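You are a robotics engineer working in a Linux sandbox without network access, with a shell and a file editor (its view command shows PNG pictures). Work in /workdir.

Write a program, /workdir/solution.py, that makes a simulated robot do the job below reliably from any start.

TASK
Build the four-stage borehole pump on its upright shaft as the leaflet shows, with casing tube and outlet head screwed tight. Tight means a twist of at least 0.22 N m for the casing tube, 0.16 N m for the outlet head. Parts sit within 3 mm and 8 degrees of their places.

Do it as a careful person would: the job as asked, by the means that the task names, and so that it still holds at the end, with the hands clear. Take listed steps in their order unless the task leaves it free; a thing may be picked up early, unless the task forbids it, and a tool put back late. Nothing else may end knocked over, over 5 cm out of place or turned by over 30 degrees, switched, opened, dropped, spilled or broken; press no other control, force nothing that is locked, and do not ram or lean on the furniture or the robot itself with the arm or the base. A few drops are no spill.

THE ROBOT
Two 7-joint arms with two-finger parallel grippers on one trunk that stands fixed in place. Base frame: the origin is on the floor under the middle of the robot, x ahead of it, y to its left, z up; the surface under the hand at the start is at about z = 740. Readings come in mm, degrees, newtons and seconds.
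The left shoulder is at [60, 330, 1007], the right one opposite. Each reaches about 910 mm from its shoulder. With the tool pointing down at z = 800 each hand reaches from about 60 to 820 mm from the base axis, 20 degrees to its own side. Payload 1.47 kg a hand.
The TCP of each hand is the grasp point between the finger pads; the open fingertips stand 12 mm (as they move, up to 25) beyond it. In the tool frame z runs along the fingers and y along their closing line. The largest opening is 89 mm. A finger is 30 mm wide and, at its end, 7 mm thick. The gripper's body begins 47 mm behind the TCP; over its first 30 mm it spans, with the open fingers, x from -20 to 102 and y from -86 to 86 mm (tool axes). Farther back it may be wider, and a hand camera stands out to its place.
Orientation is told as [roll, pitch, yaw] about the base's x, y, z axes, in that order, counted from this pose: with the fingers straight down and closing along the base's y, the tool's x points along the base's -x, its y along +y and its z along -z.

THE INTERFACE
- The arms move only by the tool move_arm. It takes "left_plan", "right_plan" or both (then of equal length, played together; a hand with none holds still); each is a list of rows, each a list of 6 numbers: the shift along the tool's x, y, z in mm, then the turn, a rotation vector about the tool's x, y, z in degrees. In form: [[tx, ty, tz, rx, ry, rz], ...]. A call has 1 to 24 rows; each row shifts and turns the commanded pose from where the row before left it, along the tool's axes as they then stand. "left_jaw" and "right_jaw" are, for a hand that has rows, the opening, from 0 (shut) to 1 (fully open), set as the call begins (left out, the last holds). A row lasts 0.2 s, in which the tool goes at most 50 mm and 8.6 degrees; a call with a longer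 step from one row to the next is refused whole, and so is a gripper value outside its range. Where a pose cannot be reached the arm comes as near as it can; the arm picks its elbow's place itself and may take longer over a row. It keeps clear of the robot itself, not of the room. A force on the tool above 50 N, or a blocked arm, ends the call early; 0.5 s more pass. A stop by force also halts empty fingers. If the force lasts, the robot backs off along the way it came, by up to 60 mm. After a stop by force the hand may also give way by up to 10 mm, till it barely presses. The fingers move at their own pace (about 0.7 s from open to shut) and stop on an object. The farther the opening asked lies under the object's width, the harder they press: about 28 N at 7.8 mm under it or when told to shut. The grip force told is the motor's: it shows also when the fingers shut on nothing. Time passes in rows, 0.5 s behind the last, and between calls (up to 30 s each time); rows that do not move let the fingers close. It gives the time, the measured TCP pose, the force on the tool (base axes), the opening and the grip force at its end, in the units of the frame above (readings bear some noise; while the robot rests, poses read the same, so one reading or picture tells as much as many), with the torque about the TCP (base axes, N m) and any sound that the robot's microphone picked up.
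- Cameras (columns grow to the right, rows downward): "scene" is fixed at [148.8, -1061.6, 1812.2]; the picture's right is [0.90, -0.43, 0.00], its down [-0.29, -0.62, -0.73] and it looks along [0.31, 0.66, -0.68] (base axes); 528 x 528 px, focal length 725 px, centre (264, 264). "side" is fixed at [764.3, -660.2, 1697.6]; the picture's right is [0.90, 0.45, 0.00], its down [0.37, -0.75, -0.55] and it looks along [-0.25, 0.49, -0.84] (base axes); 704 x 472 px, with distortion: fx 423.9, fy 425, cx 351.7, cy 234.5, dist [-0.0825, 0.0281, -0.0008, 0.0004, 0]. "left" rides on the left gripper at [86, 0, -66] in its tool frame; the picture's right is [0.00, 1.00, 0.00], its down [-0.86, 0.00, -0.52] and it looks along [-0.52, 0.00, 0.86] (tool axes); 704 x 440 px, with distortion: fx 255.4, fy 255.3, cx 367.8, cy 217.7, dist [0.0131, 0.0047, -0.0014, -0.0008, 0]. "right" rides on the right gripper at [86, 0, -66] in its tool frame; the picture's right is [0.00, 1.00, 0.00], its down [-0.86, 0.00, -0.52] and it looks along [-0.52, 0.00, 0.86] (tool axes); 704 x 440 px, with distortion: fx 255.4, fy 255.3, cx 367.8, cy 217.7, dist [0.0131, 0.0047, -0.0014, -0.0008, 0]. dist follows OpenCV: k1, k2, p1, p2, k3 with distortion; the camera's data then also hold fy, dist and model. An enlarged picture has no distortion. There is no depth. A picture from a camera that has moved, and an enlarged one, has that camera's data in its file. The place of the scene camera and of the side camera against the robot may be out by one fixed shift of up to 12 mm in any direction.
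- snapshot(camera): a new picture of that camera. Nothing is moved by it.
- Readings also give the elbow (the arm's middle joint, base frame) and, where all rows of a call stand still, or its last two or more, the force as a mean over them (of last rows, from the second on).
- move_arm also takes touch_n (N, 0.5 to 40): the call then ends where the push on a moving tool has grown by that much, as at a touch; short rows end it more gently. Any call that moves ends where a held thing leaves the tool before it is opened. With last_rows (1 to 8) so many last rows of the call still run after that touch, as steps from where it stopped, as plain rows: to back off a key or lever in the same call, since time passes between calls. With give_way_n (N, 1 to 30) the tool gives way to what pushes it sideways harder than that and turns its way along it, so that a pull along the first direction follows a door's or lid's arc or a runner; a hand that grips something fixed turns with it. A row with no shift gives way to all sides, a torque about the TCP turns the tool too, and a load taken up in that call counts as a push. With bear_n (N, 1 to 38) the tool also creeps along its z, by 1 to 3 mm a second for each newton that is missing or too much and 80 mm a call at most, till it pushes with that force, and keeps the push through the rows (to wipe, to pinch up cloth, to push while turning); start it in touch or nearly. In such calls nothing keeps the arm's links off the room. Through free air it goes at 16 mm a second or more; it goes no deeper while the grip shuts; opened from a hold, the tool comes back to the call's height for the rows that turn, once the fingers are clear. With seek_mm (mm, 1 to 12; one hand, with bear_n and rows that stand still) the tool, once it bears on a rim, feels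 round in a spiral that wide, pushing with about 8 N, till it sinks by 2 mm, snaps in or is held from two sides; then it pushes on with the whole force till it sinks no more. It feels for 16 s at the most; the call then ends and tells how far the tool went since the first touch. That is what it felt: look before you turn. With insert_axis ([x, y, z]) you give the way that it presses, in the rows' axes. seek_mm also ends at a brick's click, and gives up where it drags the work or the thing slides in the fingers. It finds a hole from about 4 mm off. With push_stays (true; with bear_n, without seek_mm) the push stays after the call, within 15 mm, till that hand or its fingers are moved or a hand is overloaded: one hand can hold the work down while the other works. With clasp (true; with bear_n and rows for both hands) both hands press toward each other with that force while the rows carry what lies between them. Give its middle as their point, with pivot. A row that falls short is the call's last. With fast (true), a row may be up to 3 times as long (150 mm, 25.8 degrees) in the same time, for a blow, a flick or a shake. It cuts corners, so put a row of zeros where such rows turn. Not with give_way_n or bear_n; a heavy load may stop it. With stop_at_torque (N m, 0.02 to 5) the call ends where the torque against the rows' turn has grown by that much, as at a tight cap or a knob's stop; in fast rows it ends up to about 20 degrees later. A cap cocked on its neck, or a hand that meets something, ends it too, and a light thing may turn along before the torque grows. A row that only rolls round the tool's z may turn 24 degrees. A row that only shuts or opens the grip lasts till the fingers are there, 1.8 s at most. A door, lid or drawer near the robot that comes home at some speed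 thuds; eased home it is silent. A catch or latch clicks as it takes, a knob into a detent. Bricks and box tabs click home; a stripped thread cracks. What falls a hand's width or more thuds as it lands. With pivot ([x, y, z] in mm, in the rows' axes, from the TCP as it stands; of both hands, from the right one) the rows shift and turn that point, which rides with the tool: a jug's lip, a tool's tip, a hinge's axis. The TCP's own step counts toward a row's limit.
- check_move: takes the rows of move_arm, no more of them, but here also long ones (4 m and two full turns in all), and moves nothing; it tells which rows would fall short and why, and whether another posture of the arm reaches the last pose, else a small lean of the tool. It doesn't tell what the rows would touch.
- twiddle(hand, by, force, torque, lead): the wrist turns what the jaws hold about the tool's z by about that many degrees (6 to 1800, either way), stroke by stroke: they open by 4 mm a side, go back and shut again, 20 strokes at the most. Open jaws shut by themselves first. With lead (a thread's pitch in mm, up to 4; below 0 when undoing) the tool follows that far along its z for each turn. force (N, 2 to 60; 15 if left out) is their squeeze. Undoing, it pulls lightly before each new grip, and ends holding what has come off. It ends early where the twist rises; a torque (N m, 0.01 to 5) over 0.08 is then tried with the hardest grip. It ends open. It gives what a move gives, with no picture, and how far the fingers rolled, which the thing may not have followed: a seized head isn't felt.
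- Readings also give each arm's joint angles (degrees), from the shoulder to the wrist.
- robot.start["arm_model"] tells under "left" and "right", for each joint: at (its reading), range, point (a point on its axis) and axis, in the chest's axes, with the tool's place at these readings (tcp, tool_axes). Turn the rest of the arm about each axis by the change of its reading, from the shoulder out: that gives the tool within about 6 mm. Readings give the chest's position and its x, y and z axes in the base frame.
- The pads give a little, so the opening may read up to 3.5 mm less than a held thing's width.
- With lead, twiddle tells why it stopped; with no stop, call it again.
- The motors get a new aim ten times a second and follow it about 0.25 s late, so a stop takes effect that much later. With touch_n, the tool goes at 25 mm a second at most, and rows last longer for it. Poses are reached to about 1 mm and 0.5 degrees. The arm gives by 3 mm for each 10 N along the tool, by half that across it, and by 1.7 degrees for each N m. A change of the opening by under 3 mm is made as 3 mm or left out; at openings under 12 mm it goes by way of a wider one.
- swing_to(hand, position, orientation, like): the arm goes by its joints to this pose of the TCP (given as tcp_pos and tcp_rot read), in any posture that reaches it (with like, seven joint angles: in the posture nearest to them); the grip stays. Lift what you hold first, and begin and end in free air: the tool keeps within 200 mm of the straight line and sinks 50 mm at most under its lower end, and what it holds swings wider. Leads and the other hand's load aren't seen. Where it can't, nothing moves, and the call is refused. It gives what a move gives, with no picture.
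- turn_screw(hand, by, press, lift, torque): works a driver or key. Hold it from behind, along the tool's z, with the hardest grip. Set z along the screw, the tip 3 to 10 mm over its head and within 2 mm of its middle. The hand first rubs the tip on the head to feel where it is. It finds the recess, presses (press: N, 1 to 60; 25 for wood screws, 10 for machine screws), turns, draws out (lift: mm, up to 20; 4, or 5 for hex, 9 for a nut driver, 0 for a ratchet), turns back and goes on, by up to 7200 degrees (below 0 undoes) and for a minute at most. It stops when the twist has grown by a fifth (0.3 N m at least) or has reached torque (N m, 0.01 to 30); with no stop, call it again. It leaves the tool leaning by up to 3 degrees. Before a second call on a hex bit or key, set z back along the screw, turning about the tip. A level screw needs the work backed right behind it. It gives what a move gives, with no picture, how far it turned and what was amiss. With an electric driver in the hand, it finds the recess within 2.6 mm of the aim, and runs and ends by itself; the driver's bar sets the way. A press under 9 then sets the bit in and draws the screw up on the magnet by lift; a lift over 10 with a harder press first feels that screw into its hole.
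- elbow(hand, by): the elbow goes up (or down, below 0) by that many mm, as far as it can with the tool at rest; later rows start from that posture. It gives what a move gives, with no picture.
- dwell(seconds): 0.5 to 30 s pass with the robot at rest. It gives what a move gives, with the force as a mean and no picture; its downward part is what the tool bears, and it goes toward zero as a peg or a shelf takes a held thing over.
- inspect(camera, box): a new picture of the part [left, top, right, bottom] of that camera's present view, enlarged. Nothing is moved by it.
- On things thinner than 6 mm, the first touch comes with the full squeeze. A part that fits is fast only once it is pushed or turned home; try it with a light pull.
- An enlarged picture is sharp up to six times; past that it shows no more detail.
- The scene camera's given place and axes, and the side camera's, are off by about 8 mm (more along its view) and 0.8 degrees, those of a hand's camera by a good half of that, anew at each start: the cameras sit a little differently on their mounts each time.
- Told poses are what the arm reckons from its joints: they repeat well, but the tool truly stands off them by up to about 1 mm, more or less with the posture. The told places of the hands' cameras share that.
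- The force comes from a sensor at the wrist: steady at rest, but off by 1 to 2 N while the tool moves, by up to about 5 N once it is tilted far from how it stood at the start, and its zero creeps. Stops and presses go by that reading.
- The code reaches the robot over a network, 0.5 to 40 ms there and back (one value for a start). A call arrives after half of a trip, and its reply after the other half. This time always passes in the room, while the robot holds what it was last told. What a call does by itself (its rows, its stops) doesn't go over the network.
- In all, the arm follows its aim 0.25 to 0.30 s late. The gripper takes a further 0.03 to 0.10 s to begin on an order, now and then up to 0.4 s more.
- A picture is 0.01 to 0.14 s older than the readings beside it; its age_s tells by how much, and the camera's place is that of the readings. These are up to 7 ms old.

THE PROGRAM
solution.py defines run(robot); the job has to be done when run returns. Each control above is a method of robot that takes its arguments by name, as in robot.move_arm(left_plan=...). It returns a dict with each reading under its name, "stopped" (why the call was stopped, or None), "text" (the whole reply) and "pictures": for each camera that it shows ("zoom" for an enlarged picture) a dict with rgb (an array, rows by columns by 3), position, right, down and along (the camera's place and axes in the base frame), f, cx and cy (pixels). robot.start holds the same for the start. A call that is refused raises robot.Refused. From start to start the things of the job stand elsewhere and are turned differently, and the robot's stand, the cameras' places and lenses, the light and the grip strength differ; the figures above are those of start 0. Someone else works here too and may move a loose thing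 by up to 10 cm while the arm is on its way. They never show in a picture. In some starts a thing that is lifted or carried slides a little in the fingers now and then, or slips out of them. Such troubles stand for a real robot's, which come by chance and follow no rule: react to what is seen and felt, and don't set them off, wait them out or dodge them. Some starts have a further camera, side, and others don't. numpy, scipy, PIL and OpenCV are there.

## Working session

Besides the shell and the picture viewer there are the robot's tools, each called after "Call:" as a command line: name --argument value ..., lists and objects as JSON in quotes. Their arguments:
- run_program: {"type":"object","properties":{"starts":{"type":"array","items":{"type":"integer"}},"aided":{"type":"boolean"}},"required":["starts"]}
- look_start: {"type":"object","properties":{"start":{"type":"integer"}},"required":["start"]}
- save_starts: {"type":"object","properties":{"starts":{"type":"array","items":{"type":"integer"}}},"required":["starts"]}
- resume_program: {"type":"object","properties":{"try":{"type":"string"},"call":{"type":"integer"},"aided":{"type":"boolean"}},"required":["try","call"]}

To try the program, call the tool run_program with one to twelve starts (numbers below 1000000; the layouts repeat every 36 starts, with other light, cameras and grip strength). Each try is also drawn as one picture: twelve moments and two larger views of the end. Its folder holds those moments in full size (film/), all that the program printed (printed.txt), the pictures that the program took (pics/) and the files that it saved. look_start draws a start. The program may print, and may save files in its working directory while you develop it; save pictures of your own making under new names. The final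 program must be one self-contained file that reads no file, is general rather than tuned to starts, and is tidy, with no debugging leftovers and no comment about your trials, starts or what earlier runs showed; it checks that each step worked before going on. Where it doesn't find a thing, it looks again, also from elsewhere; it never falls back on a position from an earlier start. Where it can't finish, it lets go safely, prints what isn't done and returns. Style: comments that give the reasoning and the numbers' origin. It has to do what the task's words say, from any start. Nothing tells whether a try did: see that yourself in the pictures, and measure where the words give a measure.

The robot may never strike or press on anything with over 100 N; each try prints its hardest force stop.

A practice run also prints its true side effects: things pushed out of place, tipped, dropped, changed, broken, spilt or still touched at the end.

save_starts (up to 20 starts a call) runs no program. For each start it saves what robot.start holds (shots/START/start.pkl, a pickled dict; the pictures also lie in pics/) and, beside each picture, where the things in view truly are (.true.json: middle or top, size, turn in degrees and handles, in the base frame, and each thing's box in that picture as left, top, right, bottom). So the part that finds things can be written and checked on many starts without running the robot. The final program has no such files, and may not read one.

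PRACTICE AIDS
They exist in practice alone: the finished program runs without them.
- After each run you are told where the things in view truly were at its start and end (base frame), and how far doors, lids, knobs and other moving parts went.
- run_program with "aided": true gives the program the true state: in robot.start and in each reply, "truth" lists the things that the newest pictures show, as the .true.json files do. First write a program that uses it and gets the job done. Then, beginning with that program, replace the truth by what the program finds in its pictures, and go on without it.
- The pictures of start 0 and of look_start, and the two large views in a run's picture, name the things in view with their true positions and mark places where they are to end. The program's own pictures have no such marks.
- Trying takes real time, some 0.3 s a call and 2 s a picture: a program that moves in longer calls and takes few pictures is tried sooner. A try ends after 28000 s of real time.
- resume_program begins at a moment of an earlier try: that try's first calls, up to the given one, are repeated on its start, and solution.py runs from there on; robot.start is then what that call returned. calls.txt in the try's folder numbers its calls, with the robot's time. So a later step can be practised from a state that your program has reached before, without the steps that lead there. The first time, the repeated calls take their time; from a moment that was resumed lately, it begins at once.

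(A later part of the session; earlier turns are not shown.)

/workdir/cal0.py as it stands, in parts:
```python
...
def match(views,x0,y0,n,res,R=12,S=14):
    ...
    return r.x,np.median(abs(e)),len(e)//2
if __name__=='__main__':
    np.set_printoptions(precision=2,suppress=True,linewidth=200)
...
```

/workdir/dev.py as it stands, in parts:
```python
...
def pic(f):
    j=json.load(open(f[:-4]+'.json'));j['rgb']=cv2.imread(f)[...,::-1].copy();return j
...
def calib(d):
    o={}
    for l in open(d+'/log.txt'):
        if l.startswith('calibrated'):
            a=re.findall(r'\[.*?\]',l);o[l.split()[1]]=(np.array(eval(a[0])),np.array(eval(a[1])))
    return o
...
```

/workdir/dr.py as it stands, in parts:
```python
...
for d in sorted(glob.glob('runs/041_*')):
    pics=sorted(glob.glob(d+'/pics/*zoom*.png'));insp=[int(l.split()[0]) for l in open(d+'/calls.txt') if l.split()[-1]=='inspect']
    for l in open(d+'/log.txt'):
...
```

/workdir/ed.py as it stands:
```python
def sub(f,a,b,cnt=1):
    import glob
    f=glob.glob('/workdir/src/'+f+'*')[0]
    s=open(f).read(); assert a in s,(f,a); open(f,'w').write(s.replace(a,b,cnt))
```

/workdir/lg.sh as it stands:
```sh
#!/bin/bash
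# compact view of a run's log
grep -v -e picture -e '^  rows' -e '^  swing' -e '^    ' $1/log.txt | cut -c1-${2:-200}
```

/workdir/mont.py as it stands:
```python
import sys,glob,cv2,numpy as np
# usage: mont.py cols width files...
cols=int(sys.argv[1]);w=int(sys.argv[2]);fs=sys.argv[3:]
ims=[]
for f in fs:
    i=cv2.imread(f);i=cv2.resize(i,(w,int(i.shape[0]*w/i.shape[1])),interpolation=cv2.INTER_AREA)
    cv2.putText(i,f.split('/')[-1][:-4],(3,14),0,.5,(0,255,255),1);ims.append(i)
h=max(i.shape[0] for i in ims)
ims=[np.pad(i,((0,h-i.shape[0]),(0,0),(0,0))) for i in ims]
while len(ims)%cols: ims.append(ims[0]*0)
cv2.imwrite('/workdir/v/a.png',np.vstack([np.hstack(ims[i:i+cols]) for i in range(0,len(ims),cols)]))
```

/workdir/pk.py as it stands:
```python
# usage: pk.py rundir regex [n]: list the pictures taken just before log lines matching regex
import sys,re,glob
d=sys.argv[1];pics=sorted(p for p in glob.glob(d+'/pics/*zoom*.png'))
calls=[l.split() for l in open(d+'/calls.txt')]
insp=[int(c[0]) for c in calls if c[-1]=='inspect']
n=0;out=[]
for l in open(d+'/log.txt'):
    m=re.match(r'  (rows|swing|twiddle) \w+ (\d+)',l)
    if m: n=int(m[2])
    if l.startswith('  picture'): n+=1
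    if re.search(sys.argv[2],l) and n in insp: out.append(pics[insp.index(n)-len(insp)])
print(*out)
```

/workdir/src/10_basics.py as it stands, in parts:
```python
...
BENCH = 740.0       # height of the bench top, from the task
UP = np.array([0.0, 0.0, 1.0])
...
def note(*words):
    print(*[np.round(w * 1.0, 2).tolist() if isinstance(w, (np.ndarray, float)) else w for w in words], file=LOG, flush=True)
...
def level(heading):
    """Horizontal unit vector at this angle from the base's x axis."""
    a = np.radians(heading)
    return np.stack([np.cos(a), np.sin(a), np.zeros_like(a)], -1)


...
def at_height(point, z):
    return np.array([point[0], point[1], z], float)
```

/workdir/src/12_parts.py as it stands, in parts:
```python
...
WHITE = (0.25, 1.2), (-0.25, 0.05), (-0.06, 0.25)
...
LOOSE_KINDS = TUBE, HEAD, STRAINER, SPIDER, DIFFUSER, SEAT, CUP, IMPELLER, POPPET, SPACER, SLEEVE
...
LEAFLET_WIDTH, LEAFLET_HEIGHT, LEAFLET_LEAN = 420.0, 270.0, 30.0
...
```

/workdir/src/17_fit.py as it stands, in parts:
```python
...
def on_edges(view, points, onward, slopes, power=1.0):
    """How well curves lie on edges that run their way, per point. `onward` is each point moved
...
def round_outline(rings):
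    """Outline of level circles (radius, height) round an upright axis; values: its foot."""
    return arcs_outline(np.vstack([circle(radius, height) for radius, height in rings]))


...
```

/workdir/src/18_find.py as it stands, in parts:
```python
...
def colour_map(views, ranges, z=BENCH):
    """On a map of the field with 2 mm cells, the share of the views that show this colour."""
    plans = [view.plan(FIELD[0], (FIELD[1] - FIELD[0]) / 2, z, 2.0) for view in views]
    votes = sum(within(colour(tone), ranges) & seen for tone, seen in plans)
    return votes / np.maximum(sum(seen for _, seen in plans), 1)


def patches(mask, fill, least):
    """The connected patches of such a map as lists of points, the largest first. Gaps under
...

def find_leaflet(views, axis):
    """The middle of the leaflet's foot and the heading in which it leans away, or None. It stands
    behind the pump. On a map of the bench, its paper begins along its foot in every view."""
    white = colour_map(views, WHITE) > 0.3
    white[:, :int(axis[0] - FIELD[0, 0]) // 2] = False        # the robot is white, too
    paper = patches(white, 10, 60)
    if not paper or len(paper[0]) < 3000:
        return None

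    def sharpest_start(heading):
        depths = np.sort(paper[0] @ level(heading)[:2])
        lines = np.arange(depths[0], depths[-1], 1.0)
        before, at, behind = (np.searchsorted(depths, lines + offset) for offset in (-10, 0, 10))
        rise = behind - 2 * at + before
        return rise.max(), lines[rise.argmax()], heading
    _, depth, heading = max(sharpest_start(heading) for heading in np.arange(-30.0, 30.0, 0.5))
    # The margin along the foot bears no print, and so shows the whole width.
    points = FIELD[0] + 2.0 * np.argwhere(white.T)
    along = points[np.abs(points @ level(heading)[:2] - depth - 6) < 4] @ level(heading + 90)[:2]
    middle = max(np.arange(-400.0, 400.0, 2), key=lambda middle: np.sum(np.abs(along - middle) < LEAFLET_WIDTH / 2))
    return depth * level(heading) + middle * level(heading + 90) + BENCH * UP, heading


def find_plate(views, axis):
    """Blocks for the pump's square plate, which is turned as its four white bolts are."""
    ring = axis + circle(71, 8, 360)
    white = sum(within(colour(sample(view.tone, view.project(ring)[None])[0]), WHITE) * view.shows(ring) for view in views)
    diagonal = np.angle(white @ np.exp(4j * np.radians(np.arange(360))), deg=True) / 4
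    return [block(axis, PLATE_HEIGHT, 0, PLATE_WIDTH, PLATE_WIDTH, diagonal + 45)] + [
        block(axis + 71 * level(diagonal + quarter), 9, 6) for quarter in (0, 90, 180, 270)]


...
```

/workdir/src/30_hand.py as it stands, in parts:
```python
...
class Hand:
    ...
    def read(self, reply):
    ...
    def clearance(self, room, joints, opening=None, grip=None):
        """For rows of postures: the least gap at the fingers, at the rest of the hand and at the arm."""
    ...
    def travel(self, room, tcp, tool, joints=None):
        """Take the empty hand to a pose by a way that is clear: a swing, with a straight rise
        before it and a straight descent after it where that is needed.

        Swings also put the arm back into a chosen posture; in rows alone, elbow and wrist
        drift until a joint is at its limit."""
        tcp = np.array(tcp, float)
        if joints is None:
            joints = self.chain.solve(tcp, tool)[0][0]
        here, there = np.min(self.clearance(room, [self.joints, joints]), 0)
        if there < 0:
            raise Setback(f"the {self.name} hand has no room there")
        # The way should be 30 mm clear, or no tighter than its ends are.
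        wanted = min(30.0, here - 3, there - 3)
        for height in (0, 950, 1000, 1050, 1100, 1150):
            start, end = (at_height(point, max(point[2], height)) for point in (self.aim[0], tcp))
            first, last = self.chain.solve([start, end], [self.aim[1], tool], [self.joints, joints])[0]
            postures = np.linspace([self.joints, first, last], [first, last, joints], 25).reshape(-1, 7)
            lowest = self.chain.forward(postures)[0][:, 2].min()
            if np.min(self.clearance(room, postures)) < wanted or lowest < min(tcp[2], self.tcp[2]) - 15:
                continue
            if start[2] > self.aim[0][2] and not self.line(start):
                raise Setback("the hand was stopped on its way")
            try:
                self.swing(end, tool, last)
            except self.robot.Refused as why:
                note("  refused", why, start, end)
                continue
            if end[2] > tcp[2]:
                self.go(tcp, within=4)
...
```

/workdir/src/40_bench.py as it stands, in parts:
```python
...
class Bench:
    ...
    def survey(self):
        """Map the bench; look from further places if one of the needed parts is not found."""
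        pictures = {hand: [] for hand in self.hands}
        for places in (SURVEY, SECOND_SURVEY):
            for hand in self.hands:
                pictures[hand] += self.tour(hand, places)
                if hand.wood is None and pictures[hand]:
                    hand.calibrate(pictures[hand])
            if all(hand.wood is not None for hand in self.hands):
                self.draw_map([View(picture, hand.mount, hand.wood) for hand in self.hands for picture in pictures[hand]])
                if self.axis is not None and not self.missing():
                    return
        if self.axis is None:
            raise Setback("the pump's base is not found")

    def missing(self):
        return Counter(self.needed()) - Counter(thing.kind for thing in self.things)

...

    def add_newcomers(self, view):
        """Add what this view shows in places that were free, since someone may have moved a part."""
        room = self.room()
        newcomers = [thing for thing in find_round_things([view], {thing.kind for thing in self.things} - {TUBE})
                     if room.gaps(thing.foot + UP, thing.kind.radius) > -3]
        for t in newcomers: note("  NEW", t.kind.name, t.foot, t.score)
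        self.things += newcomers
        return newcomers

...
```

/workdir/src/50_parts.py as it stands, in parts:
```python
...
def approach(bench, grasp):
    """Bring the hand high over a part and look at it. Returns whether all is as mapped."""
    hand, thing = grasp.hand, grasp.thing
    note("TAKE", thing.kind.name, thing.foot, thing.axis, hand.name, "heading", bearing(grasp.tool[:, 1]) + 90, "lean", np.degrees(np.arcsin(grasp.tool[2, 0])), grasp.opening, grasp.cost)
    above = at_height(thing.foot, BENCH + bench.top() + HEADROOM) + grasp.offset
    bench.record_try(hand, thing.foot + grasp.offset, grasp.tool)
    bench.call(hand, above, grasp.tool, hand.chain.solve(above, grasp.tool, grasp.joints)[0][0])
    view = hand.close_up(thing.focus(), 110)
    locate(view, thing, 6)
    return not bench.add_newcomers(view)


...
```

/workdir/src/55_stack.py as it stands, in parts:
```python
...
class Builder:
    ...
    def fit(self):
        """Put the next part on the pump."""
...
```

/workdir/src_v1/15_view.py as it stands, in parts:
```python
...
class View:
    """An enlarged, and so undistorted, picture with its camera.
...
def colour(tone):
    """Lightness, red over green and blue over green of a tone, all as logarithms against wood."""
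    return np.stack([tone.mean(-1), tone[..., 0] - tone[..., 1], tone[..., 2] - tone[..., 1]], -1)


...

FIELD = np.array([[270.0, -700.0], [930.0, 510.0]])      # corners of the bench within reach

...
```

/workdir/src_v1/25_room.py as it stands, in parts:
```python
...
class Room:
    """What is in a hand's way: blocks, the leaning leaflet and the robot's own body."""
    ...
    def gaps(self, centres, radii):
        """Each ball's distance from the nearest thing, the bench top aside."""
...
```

Call:
run_program --starts '[0,6,12]' --aided true

```text
start 0: the program ran to its end; ended at 452 s after 233 calls; force stops 0; side effects: none; picture: runs/044_start0/film.png
truly, at the start (base frame, mm): strainer ring middle [465.0, -4.0, 753.0], turned -54.0 degrees; thrust spacer middle [765.0, 145.0, 746.0], turned -2.0 degrees; stage cup middle [673.0, -111.0, 748.0], turned 96.0 degrees; stage impeller middle [682.0, -193.0, 750.0], turned 100.0 degrees; stage diffuser middle [410.0, -97.0, 746.0], turned 165.0 degrees; stage cup middle [636.0, 167.0, 748.0], turned -103.0 degrees; stage impeller middle [660.0, -33.0, 750.0], turned 37.0 degrees; stage diffuser middle [787.0, -406.0, 746.0], turned -4.0 degrees; stage cup middle [337.0, 139.0, 748.0], turned 57.0 degrees; stage impeller middle [500.0, -272.0, 750.0], turned 70.0 degrees; stage diffuser middle [770.0, -204.0, 746.0], turned 54.0 degrees; stage cup middle [665.0, 263.0, 748.0], turned -99.0 degrees; stage impeller middle [367.0, -234.0, 750.0], turned 150.0 degrees; stage diffuser middle [554.0, -164.0, 746.0], turned -37.0 degrees; bearing sleeve middle [457.0, 83.0, 745.0], turned -76.0 degrees; bearing spider middle [718.0, 349.0, 749.0], turned -159.0 degrees
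truly, at the end (base frame, mm): strainer ring middle [465.0, -4.0, 753.0], turned -54.0 degrees; thrust spacer middle [765.0, 145.0, 746.0], turned -2.0 degrees; stage cup middle [673.0, -111.0, 748.0], turned 96.0 degrees; stage impeller middle [682.0, -193.0, 750.0], turned 100.0 degrees; stage diffuser middle [410.0, -97.0, 746.0], turned 165.0 degrees; stage cup middle [531.0, 248.0, 748.0], turned 167.0 degrees; stage impeller middle [660.0, -33.0, 750.0], turned 37.0 degrees; stage diffuser middle [439.0, -396.0, 746.0], turned 22.0 degrees; stage cup middle [337.0, 139.0, 748.0], turned 57.0 degrees; stage impeller middle [500.0, -272.0, 750.0], turned 70.0 degrees; stage diffuser middle [770.0, -204.0, 746.0], turned 54.0 degrees; stage cup middle [665.0, 263.0, 748.0], turned -99.0 degrees; stage impeller middle [367.0, -234.0, 750.0], turned 150.0 degrees; stage diffuser middle [554.0, -164.0, 746.0], turned -37.0 degrees; bearing sleeve middle [457.0, 83.0, 745.0], turned -76.0 degrees; bearing spider middle [441.0, 361.0, 749.0], turned 133.0 degrees

start 6: the program ran to its end; ended at 498 s after 250 calls; force stops 0; side effects: none; picture: runs/044_start6/film.png
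truly, at the start (base frame, mm): strainer ring middle [646.0, 156.0, 753.0], turned 6.0 degrees; thrust spacer middle [470.0, -176.0, 746.0], turned 81.0 degrees; stage cup middle [668.0, 13.0, 748.0], turned 115.0 degrees; stage impeller middle [511.0, 132.0, 750.0], turned -152.0 degrees; stage diffuser middle [580.0, -295.0, 746.0], turned 27.0 degrees; stage cup middle [765.0, -135.0, 748.0], turned -17.0 degrees; stage impeller middle [760.0, -22.0, 750.0], turned -29.0 degrees; stage diffuser middle [782.0, -390.0, 746.0], turned -103.0 degrees; stage cup middle [462.0, 230.0, 748.0], turned 15.0 degrees; stage impeller middle [547.0, -161.0, 750.0], turned 162.0 degrees; stage diffuser middle [370.0, -182.0, 746.0], turned 152.0 degrees; stage cup middle [748.0, 299.0, 748.0], turned -57.0 degrees; stage impeller middle [447.0, -224.0, 750.0], turned 88.0 degrees; stage diffuser middle [688.0, -251.0, 746.0], turned -122.0 degrees; bearing sleeve middle [714.0, 104.0, 745.0], turned 19.0 degrees; bearing spider middle [623.0, 279.0, 749.0], turned -61.0 degrees
truly, at the end (base frame, mm): strainer ring middle [646.0, 156.0, 753.0], turned 6.0 degrees; thrust spacer middle [470.0, -176.0, 746.0], turned 81.0 degrees; stage cup middle [668.0, 13.0, 748.0], turned 115.0 degrees; stage impeller middle [511.0, 132.0, 750.0], turned -152.0 degrees; stage diffuser middle [580.0, -295.0, 746.0], turned 27.0 degrees; stage cup middle [765.0, -135.0, 748.0], turned -17.0 degrees; stage impeller middle [760.0, -22.0, 750.0], turned -29.0 degrees; stage diffuser middle [782.0, -390.0, 746.0], turned -103.0 degrees; stage cup middle [462.0, 230.0, 748.0], turned 15.0 degrees; stage impeller middle [547.0, -161.0, 750.0], turned 162.0 degrees; stage diffuser middle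 [370.0, -182.0, 746.0], turned 152.0 degrees; stage cup middle [684.0, 410.0, 748.0], turned -60.0 degrees; stage impeller middle [447.0, -224.0, 750.0], turned 88.0 degrees; stage diffuser middle [591.0, -402.0, 746.0], turned 171.0 degrees; bearing sleeve middle [714.0, 104.0, 745.0], turned 19.0 degrees; bearing spider middle [322.0, 142.0, 749.0], turned -106.0 degrees

start 12: the program ran to its end; ended at 384 s after 194 calls; force stops 0; side effects: none; picture: runs/044_start12/film.png
truly, at the start (base frame, mm): strainer ring middle [772.0, 382.0, 753.0], turned 140.0 degrees; thrust spacer middle [526.0, -158.0, 746.0], turned 102.0 degrees; stage cup middle [544.0, 420.0, 748.0], turned -180.0 degrees; stage impeller middle [585.0, 128.0, 750.0], turned 128.0 degrees; stage diffuser middle [815.0, -114.0, 746.0], turned -2.0 degrees; stage cup middle [638.0, -49.0, 748.0], turned -118.0 degrees; stage impeller middle [718.0, 68.0, 750.0], turned -88.0 degrees; stage diffuser middle [463.0, -259.0, 746.0], turned 130.0 degrees; stage cup middle [690.0, 284.0, 748.0], turned -166.0 degrees; stage impeller middle [471.0, -49.0, 750.0], turned -111.0 degrees; stage diffuser middle [798.0, -30.0, 746.0], turned -21.0 degrees; stage cup middle [464.0, 279.0, 748.0], turned -94.0 degrees; stage impeller middle [546.0, -217.0, 750.0], turned -154.0 degrees; stage diffuser middle [726.0, -197.0, 746.0], turned 81.0 degrees; bearing sleeve middle [618.0, 198.0, 745.0], turned -56.0 degrees; bearing spider middle [451.0, 103.0, 749.0], turned -75.0 degrees
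truly, at the end (base frame, mm): strainer ring middle [772.0, 382.0, 753.0], turned 140.0 degrees; thrust spacer middle [526.0, -158.0, 746.0], turned 102.0 degrees; stage cup middle [544.0, 420.0, 748.0], turned -180.0 degrees; stage impeller middle [585.0, 128.0, 750.0], turned 128.0 degrees; stage diffuser middle [815.0, -114.0, 746.0], turned -2.0 degrees; stage cup middle [638.0, -49.0, 748.0], turned -118.0 degrees; stage impeller middle [718.0, 68.0, 750.0], turned -88.0 degrees; stage diffuser middle [463.0, -259.0, 746.0], turned 130.0 degrees; stage cup middle [660.0, 319.0, 748.0], turned 175.0 degrees; stage impeller middle [471.0, -49.0, 750.0], turned -111.0 degrees; stage diffuser middle [798.0, -30.0, 746.0], turned -21.0 degrees; stage cup middle [464.0, 279.0, 748.0], turned -94.0 degrees; stage impeller middle [546.0, -217.0, 750.0], turned -154.0 degrees; stage diffuser middle [414.0, -369.0, 746.0], turned 38.0 degrees; bearing sleeve middle [618.0, 198.0, 745.0], turned -56.0 degrees; bearing spider middle [498.0, -387.0, 749.0], turned 6.0 degrees
```

```bash
cd /workdir; cat > tl.sh <<'E'
#!/bin/bash
./lg.sh $1 170 | grep -v -e CHECKP -e calib -e '^  shut' -e CLOSE -e ignored| sed -e 's/-0\.0\([], ]\)/0\1/g; s/\.0\([],]\)/\1/g' | awk '/^TAKE/{printf "\nT %s %s %s c%s", $3,$(NF-6),$(NF-2),$NF; next} /^  located/{printf " L%s", $(NF-1); next} /^  turned/{printf " t%s",$NF; next} /^SET DOWN/{printf " S%s",$5; next} /^  stood/{printf " z%s",$NF; next} /^SEE/{printf " -> %s", index($0,"(")?substr($0,index($0,"(")):"?"; next} /^  refused/{printf " R"; next} {printf " | %s",$0}'; echo
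E
chmod +x tl.sh; for s in 0 6 12; do echo == $s; ./tl.sh runs/044_start$s; done; python mont.py 4 400 $(python pk.py runs/044_start0 '^CLOSE') $(python pk.py runs/044_start6 '^CLOSE')
```

```text
== 0
 | MAP [566.5, -59.9, 740] (array([830.65, -31.25, 740.  ]), np.float64(-0.5)) []
T cup right 60.0 c3.23 L0.78 L0.78 S2.12 z-1.08] -> ([422, 281, 767], 90, -135.0)
T cup left -30.0 c14.43 t0.0 L0.9 t-0.3 L0.88 S6.49 z0.18] -> ([400, 299, 748], 180, 163.0)
T diffuser right 60.0 c3.15 L0.94 L0.92 S1.9 z-1.55] -> ([461, -381, 767], 90, -30.0)
T diffuser right -30.0 c12.76 t0.31 L0.96 t0.31 L0.96 S12.96 z0.55] -> ?
T spider left 60.0 c13.67 L0.86 L0.89 S12.33 z-0.49] -> ?
T spider left 60.0 c21.04 t-0.15 L0.71 t-0.5 L0.84 S16.72 z-1.6] -> ?
T seat left 60.0 c2.76 L0.95 L0.85 S1.44 z-0.95] -> ?
T seat left 60.0 c4.79 t-0.31 L0.61 t0.0 L0.66 |   EVENT 297.1 [600.9, 180, 918] stopped in row 5 (left hand): the held thing left the tool; the commanded pose is now the measured one [] | LOST left [600.9, 180, 918] 0.0 | SKIP it slipped out of the fingers | TOUR 146
T cup left 62.0 c27.96 L0.82 L0.83 S21.15 z-2.76] -> ?
T diffuser right 62.0 c32.3 L0.92 L0.89 S25.61 z-0.75] -> ([439, -396, 746], 0, 22.0)
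T spider left 62.0 c22.71 L0.9 L0.93 S16.16 z-0.12] -> ([441, 361, 749], 0, 133.0)
== 6
 | MAP [565.5, -59.8, 740] (array([830.06,  -6.76, 740.  ]), np.float64(0.5)) []
T cup left 60.0 c2.9 L0.76 L0.76 S1.44 z-1.68] -> ([688, 376, 767], 90, 15.0)
T cup left -30.0 c5.67 t-0.3 L0.92 t-1.01 L0.92 S5.44 z-0.5] -> ([681, 400, 748], 180, 55.0)
T diffuser right 60.0 c3.52 L0.93 L0.93 S1.7 z0.49] -> ([697, -261, 767], 90, 180.0)
T diffuser right -30.0 c7.54 t-0.15 L0.95 |   NEW thrust spacer [481, -186.24, 740] 0.65
T diffuser right 60.0 c11.77 t-0.15 L0.75 t-0.31 L0.87 S1.72 z-0.62] -> ([699, -281, 746], 180, 128.0)
T spider right 60.0 c13.05 L0.83 L0.88 S3.16 z-0.01] -> ([402, 123, 767], 90, -105.0)
T spider right 60.0 c4.92 t0.15 L0.7 t0.0 L0.8 S1.9 z-1.55] -> ([401, 120, 749], 180, -111.0)
T seat left 60.0 c5.33 L0.96 L0.89 S2.58 z0.15] -> ?
T seat left -30.0 c5.36 t0.31 L0.86 t1.33 L0.88 S5.68 z0.81] -> ? | TOUR 150 | SKIP the left hand has no room there
T cup left 62.0 c25.2 L0.88 L0.86 S17.91 z-0.96] -> ([684, 410, 748], 0, -60.0)
T diffuser right 62.0 c30.66 L0.9 L0.87 S23.32 z-1.03] -> ([591, -402, 746], 0, 171.0)
T spider right 62.0 c22.46 L0.05 | SKIP it is not where it was
T seat left 62.0 c31.44 L0.84 L0.69 S25.73 z-1.8] -> ?
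== 12
 | MAP [614.01, 38.99, 740] None []
T cup left 60.0 c3.52 L0.78 L0.76 S1.72 z0.54] -> ([683, 300, 767], 90, -180.0)
T cup left -30.0 c5.06 t-0.45 L0.91 |   NEW strainer ring [478.5, -208.67, 740] 0.61
T cup left 60.0 c11.98 t-0.3 L0.73 t-0.2 L0.84 S1.82 z-0.32] -> ([660, 319, 748], 180, 175.0)
T diffuser right 60.0 c4.18 L0.94 L0.94 S2.3 z0.53] -> ([439, -379, 767], 90, 75.0)
T diffuser right -30.0 c48.44 t-0.77 L0.95 t0.31 L0.94 S8.82 z1.66] -> ([660, -180, 746], 0, 81.0)
T spider left 60.0 c6.15 L0.8 L0.83 S2.9 z-0.31] -> ([458, 102, 767], 90, -45.0)
T spider left -30.0 c5.28 t-0.15 L0.96 |   NEW thrust spacer [526, -142.5, 740] 0.6
T spider left -30.0 c13.29 t-0.59 L0.96 t-0.59 L0.95 S5.32 z-1.84] -> ?
T seat left 60.0 c3.1 | SKIP the left hand finds no clear way | TOUR 122
T cup left 62.0 c26.54 | SKIP the left hand finds no clear way
T diffuser right 62.0 c32.49 L0.73 L0.68 S24.62 z0.08] -> ?
T spider right 62.0 c23.76 L0.96 L0.93 S16.01 z-2.11] -> ([498, -387, 749], 0, 6.0)
```

View /workdir/v/a.png

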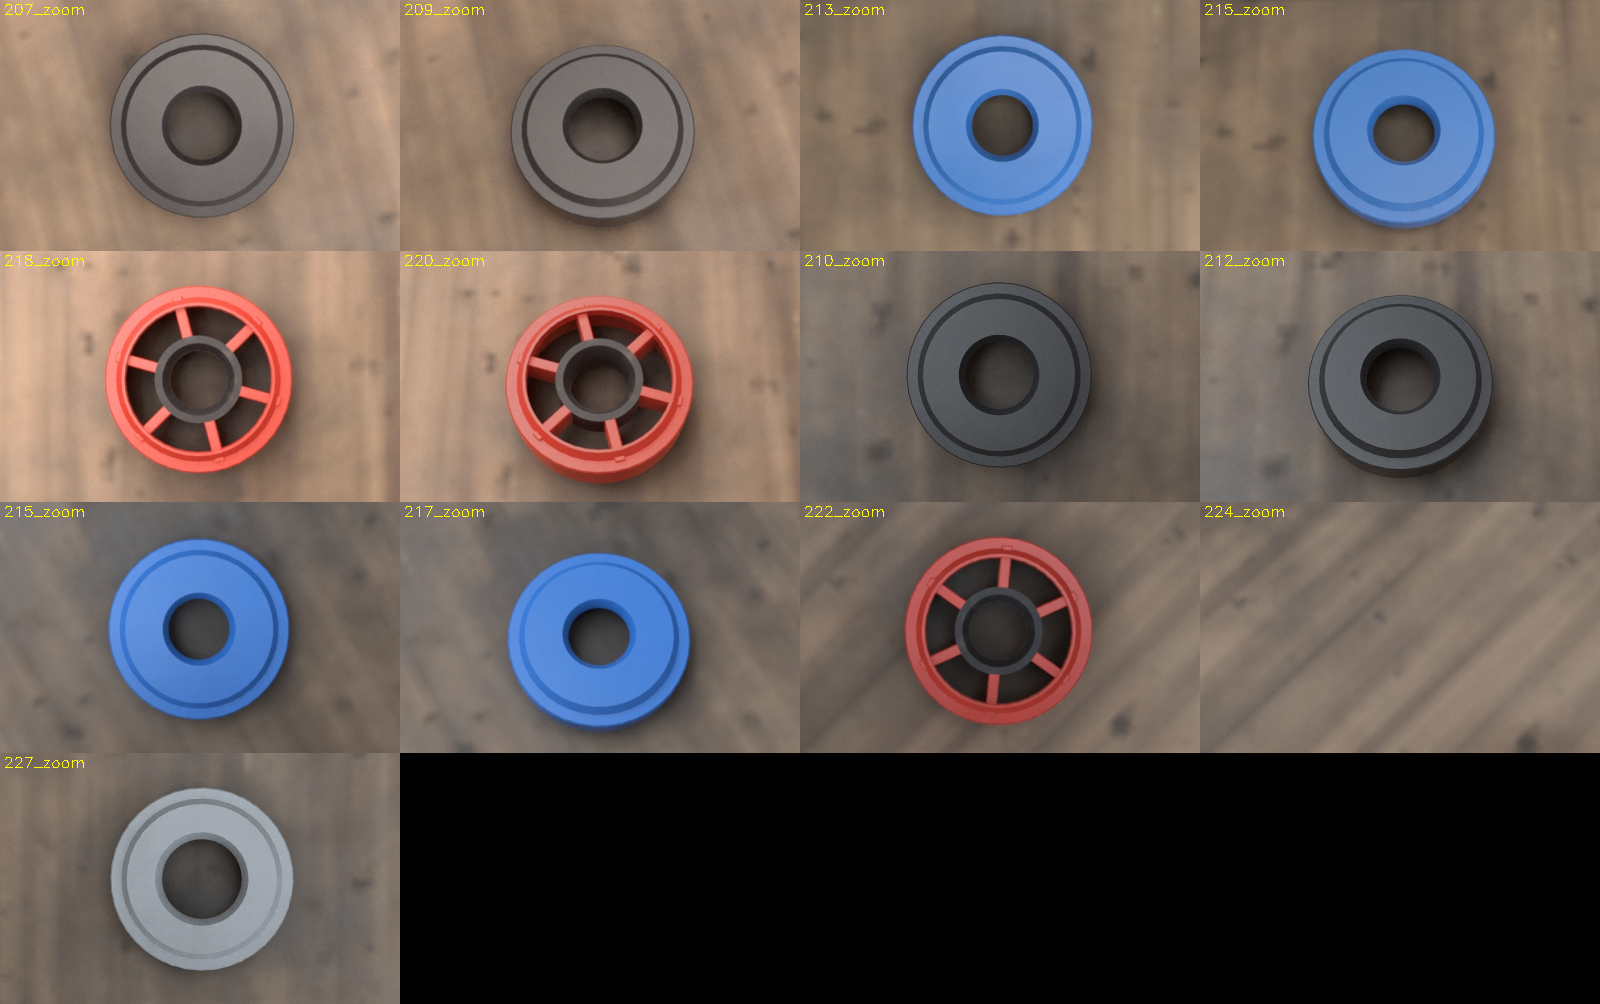

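```bash
cd /workdir; grep -B3 "SKIP the left hand finds" runs/044_start12/log.txt | cut -c1-200; grep -c "tour" runs/044_start*/log.txt; cat > t2.py <<'E'
from dev import *
import sys
def survey_views(d,first=0,n=12):
    cal=calib(d)
    pics=sorted(glob.glob(d+'/pics/*zoom*.png'))
    calls=[l.split() for l in open(d+'/calls.txt')]
    insp=[int(c[0]) for c in calls if c[-1]=='inspect']
    pics=pics[-len(insp):]
    hands={}
    for l in open(d+'/log.txt'):
        m=re.match(r'  (rows|swing|twiddle) (\w+) (\d+)',l)
        if m: hands[int(m[3])]=m[2]
    out=[]
    for p,c in zip(pics,insp):
        if c>first and len(out)<n:
            h=hands[max(k for k in hands if k<c)]
            out.append(View(pic(p),*cal[h]))
    return out
if __name__=='__main__':
    V=survey_views('runs/044_start12')
    m=colour_map(V,WHITE)
    print([len(p) for p in patches(m>.3,10,60)],[len(p) for p in patches(m>.3,10,20)][:3])
    cv2.imwrite('v/b.png',cv2.resize((m*255).astype(np.uint8).T[::-1,::-1],None,fx=1.5,fy=1.5))
    print([np.round(colour(v.tone[10:60,200:300]).mean((0,1)),2) for v in V])
    cv2.imwrite('v/a.png',np.vstack([np.hstack([cv2.resize(v.rgb[...,::-1],(300,210)) for v in V[i:i+4]]) for i in (0,4,8)]))
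E
python t2.py; python -c "
import cv2,numpy as np
a=cv2.imread('/workdir/v/a.png');b=cv2.imread('/workdir/v/b.png');b=np.pad(b,((0,0),(0,a.shape[1]-b.shape[1]),(0,0)));cv2.imwrite('/workdir/v/a.png',np.vstack([a,b]))"
```

```text
  rows left 119 254.0 3 {} tcp [509.3, -357.9, 959.1] err [-0.2, -0.9, -0.9] j [69, 55, -9, 57, -61, 42, 89] F [-0.4, -0.2, 0.3] w 88.9  
SEE bearing spider 120 [520.77, -360.19, 740.0] [0.0, 0.0, 1.0] None
TAKE valve seat [767.02, 145.22, 740.0] [-0.0, -0.0, -1.0] left heading -75.0 lean 60.0 70 3.1
SKIP the left hand finds no clear way
--
  picture left [520.77, -360.19, 755.0] 36
CLOSE bearing spider 50 [520.77, -360.19, 740.0]
TAKE stage cup [660.0, 319.0, 740.0] [-0.0, -0.0, -1.0] left heading -60.0 lean 62.0 70 26.54
SKIP the left hand finds no clear way
runs/044_start0/log.txt:0
runs/044_start12/log.txt:0
runs/044_start6/log.txt:0
[1978, 1275, 788, 696] [4074, 2447, 500]
[array([-0.15, -0.01,  0.02], dtype=float32), array([ 0.01,  0.02, -0.02], dtype=float32), array([-0.  ,  0.01, -0.06], dtype=float32), array([ 0.22, -0.14,  0.05], dtype=float32), array([-0.25,  0.09, -0.34], dtype=float32), array([ 0.06, -0.05,  0.02], dtype=float32), array([ 0.08, -0.01,  0.01], dtype=float32), array([ 0.08,  0.02, -0.02], dtype=float32), array([-0.12,  0.  ,  0.01], dtype=float32), array([ 0.23, -0.11,  0.06], dtype=float32), array([-0.03, -0.  ,  0.01], dtype=float32), array([-0.04, -0.01,  0.01], dtype=float32)]
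```

View /workdir/v/a.png

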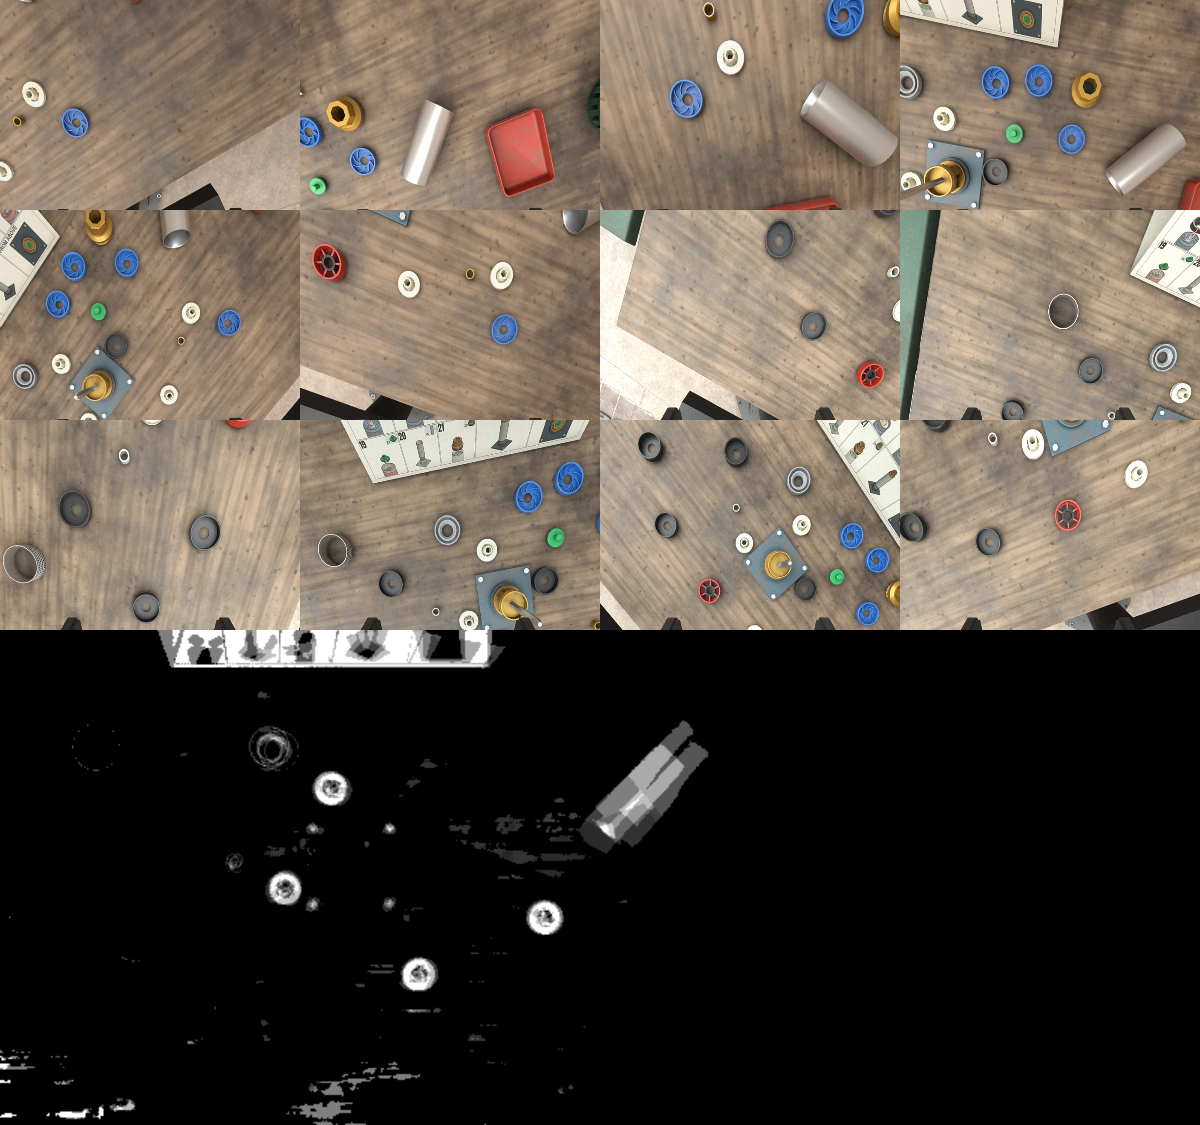

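```bash
cd /workdir; python - <<'E'
from ed import sub
s=open('src/18_find.py').read()
a=s.index('def find_leaflet');b=s.index('def find_plate')
s=s[:a]+'''def find_leaflet(views, axis):
    """The middle of the leaflet's foot and the heading in which it leans away, or None. It stands
    behind the pump. On a map of the bench, its paper begins along its foot in every view."""
    paper = FIELD[0] + 2.0 * np.argwhere(colour_map(views, WHITE).T > 0.3)
    paper = paper[paper[:, 0] > axis[0]]

    def sharpest_start(heading):
        depths = np.sort(paper @ level(heading)[:2])
        lines = np.arange(axis[0], FIELD[1, 0], 1.0)
        before, at, behind = (np.searchsorted(depths, lines + offset) for offset in (-10, 0, 10))
        rise = behind - 2 * at + before
        return rise.max(), lines[rise.argmax()], heading
    cells, depth, heading = max(sharpest_start(heading) for heading in np.arange(-30.0, 30.0, 0.5))
    if 4 * cells < 10 * LEAFLET_WIDTH / 3:
        return None
    # The margin along the foot bears no print, and so shows the whole width.
    along = paper[np.abs(paper @ level(heading)[:2] - depth - 6) < 4] @ level(heading + 90)[:2]
    middle = max(np.arange(-400.0, 400.0, 2), key=lambda middle: np.sum(np.abs(along - middle) < LEAFLET_WIDTH / 2))
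    note("  leaflet", cells)
    return depth * level(heading) + middle * level(heading + 90) + BENCH * UP, heading


'''+s[b:]
open('src/18_find.py','w').write(s)
sub('15','[930.0, 510.0]','[960.0, 530.0]')
sub('40','if self.axis is not None and not self.missing():','if self.leaflet and not self.missing():')
sub('30','''        here, there = np.min(self.clearance(room, [self.joints, joints]), 0)
''','''        # A swing keeps clear of the robot itself, but a straight rise can run into the other arm.
        room, body = Room(room.blocks, room.leaflet), Room([], body=room.body)
        here, there = np.min(self.clearance(room, [self.joints, joints]), 0)
''')
sub('30','''            if np.min(self.clearance(room, postures)) < wanted or lowest < min(tcp[2], self.tcp[2]) - 15:
                continue
''','''            before, risen = np.min(self.clearance(body, [self.joints, first]), 0)
            if (np.min(self.clearance(room, postures)) < wanted or lowest < min(tcp[2], self.tcp[2]) - 15
                    or risen < min(before, 0) - 10):
                continue
''')
sub('40','''    def add_newcomers(self, view):
        """Add what this view shows in places that were free, since someone may have moved a part."""''','''    def add_newcomers(self, view, near):
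        """Add what this view shows near there in places that were free: someone may have moved a part."""''')
sub('40','''                     if room.gaps(thing.foot + UP, thing.kind.radius) > -3]''','''                     if np.linalg.norm(thing.foot - near) < 130 and room.gaps(thing.foot + UP, thing.kind.radius) > -3]''')
sub('50','bench.add_newcomers(view)','bench.add_newcomers(view, thing.foot)')
E
cat > t3.py <<'E'
from t2 import *
for d in sorted(glob.glob('runs/031*')+glob.glob('runs/04[134]*')):
    V=survey_views(d)
    l=[l for l in open(d+'/log.txt') if l.startswith('MAP')][0]
    ax=np.array(eval(re.findall(r'\[.*?\]',l)[0]))
    print(d,l[:90].strip(),find_leaflet(V,ax),open('log.txt').read().split()[-1])
E
python t3.py | sed 's/np.float64//g; s/array//g'
```

```text
runs/031_start13 MAP [564.5, -10.93, 740.0] (([830.05,  17.24, 740.  ]), (0.5)) [] (([828.5,  18. , 740. ]), (0.0)) 1038
runs/031_start2 MAP [566.0, 89.42, 740.0] (([828.77, 120.77, 740.  ]), (-0.5)) [] (([829., 120., 740.]), (0.0)) 1035
runs/031_start3 MAP [565.5, 90.93, 740.0] (([835.26, 127.44, 740.  ]), (-1.0)) [] (([834.85, 127.45, 740.  ]), (-1.0)) 996
runs/031_start4 MAP [565.5, -10.22, 740.0] (([838.,   6., 740.]), (0.0)) [] (([836.59,   6.7 , 740.  ]), (-0.5)) 992
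runs/031_start7 MAP [566.0, -9.54, 740.0] (([827.9 ,  39.23, 740.  ]), (0.5)) [] (([827.,  42., 740.]), (0.0)) 1002
runs/031_start9 MAP [564.0, -60.9, 740.0] (([828.66, -31.23, 740.  ]), (-0.5)) [] (([829., -32., 740.]), (0.0)) 967
runs/041_start0 MAP [565.0, -59.59, 740.0] (([830.65, -31.25, 740.  ]), (-0.5)) [] (([829.76, -31.24, 740.  ]), (-0.5)) 980
runs/041_start11 MAP [614.5, 38.72, 740.0] (([865.42,  94.34, 740.  ]), (-2.5)) [] (([864.06,  97.43, 740.  ]), (-3.5)) 1065
runs/041_start5 MAP [565.79, 38.14, 740.0] (([830.77,  66.75, 740.  ]), (-0.5)) [] (([830.79,  66.  , 740.  ]), (0.0)) 1029
runs/041_start6 MAP [566.5, -59.9, 740.0] (([831.08,  -8.75, 740.  ]), (0.5)) [] (([828.5,  -6. , 740. ]), (0.0)) 963
runs/043_start0 MAP [566.5, -60.24, 740.0] (([831.12, -32.75, 740.  ]), (0.5)) [] (([830.26, -31.25, 740.  ]), (-0.5)) 991
runs/043_start11 MAP [615.0, 38.66, 740.0] (([865.42,  94.34, 740.  ]), (-2.5)) [] (([863.56,  97.46, 740.  ]), (-3.5)) 1048
runs/043_start5 MAP [565.5, 38.01, 740.0] (([832.,  64., 740.]), (0.0)) [] (([830.5,  66. , 740. ]), (0.0)) 1030
runs/044_start0 MAP [566.5, -59.9, 740.0] (([830.65, -31.25, 740.  ]), (-0.5)) [] (([830.26, -31.25, 740.  ]), (-0.5)) 1029
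runs/044_start12 MAP [614.01, 38.99, 740.0] None [] (([878.01,  70.  , 740.  ]), (0.0)) 1029
runs/044_start6 MAP [565.5, -59.8, 740.0] (([830.06,  -6.76, 740.  ]), (0.5)) [] (([828.5,  -6. , 740. ]), (0.0)) 980
```

```bash
cd /workdir; cat > t4.py <<'E'
from t2 import *
import subprocess
def pics_of(d,rx):
    """(view, log line, hand) for pictures taken just before matching lines"""
    cal=calib(d);pics=sorted(p for p in glob.glob(d+'/pics/*zoom*.png'))
    calls=[l.split() for l in open(d+'/calls.txt')]
    insp=[int(c[0]) for c in calls if c[-1]=='inspect']
    n=0;out=[];last=None
    for l in open(d+'/log.txt'):
        m=re.match(r'  (rows|swing|twiddle) \w+ (\d+)',l)
        if m: n=int(m[2])
        if l.startswith('  picture'): n+=1;last=l
        if re.search(rx,l) and n in insp:
            h=last.split()[1];f=pics[insp.index(n)-len(insp)]
            out.append((f,cal[h],l.strip(),np.array(eval(re.findall(r'\[.*?\]',last)[0])),float(last.split()[-1])))
    return out
K={k.name:k for k in LOOSE_KINDS}
if __name__=='__main__':
  for d in ('runs/044_start0','runs/044_start6','runs/044_start12'):
    P=pics_of(d,'^CLOSE')
    for name,grp in itertools.groupby(P,lambda p:' '.join(p[2].split()[1:3])):
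        grp=list(grp);k=K[name];V=[View(pic(p[0]),*p[1]) for p in grp]
        foot,sc=fit(V,round_outline([(27,k.height-2.8),(22.4,k.height)]),at_height(grp[0][3],BENCH),(6,6,0))
        R,Z=np.meshgrid(np.arange(7,28.5,.1),np.arange(0,k.height+3,.25))
        pts=foot+R.ravel()[:,None,None]*level(np.arange(0,360,5.))+Z.ravel()[:,None,None]*UP
        on=foot+R.ravel()[:,None,None]*level(np.arange(0,360,5.)+1)+Z.ravel()[:,None,None]*UP
        S=np.mean([on_edges(v,pts,on,v.slopes,.75).mean(-1) for v in V],0).reshape(R.shape)
        pk=np.argwhere((S==maximum_filter(S,(17,7)))&(S>.1))
        print(d[-7:],name,len(V),round(sc,2),[(round(R[i,j],1),Z[i,j],round(S[i,j],2)) for i,j in sorted(map(tuple,pk),key=lambda p:-S[p])[:7]])
E
python t4.py | sed 's/np.float[0-9]*//g; s/(\([0-9.]*\))/\1/g'
```

```text
_start0 stage cup 2 0.62 [(11.0, 16.0, 0.31), (22.4, 15.75, 0.31), (11.8, 15.0, 0.25), (27.0, 12.25, 0.22), (21.2, 18.25, 0.21), (24.4, 0.0, 0.2), (11.5, 8.0, 0.2)]
_start0 stage diffuser 2 0.71 [(9.0, 8.0, 0.52), (27.0, 8.25, 0.45), (10.7, 11.0, 0.32), (11.2, 1.0, 0.27), (21.8, 11.25, 0.26), (23.6, 9.25, 0.26), (22.7, 3.75, 0.2)]
_start0 bearing spider 2 0.67 [(21.0, 17.0, 0.48), (21.9, 17.25, 0.45), (23.1, 11.75, 0.4), (23.6, 15.0, 0.34), (11.7, 11.75, 0.32), (24.0, 0.0, 0.31), (26.8, 15.25, 0.3)]
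_start6 stage cup 2 0.65 [(11.7, 13.75, 0.39), (26.9, 11.75, 0.37), (22.0, 13.75, 0.34), (23.9, 11.75, 0.33), (27.9, 2.75, 0.23), (9.9, 10.75, 0.22), (10.5, 8.75, 0.21)]
_start6 stage diffuser 2 0.7 [(9.0, 7.0, 0.58), (27.2, 7.0, 0.53), (10.8, 10.0, 0.41), (21.9, 10.25, 0.34), (23.7, 8.0, 0.33), (11.3, 0.0, 0.31), (22.8, 2.5, 0.24)]
_start6 bearing spider 2 0.38 [(26.1, 21.25, 0.22), (23.2, 0.0, 0.22), (20.3, 21.25, 0.22), (24.7, 0.0, 0.16), (23.1, 21.25, 0.13), (12.0, 21.25, 0.13), (10.0, 21.25, 0.13)]
_start6 valve seat 1 0.48 [(11.6, 12.0, 0.61), (26.5, 12.75, 0.49), (13.4, 14.75, 0.34), (21.5, 15.0, 0.26), (23.3, 13.0, 0.23)]
start12 stage cup 2 0.58 [(27.9, 4.25, 0.24), (12.0, 15.0, 0.24), (22.4, 15.75, 0.24), (27.1, 12.0, 0.23), (23.0, 12.75, 0.22), (26.6, 12.25, 0.22), (11.2, 14.5, 0.21)]
start12 stage diffuser 2 0.62 [(9.1, 0.75, 0.53), (27.3, 8.5, 0.51), (24.6, 7.5, 0.36), (23.7, 2.75, 0.25), (24.7, 0.0, 0.24), (25.7, 0.0, 0.22), (24.6, 14.25, 0.22)]
start12 bearing spider 2 0.65 [(21.0, 18.0, 0.53), (27.0, 15.0, 0.42), (21.8, 12.75, 0.37), (28.1, 5.5, 0.36), (22.4, 3.5, 0.36), (23.8, 0.25, 0.34), (12.5, 16.25, 0.31)]
```

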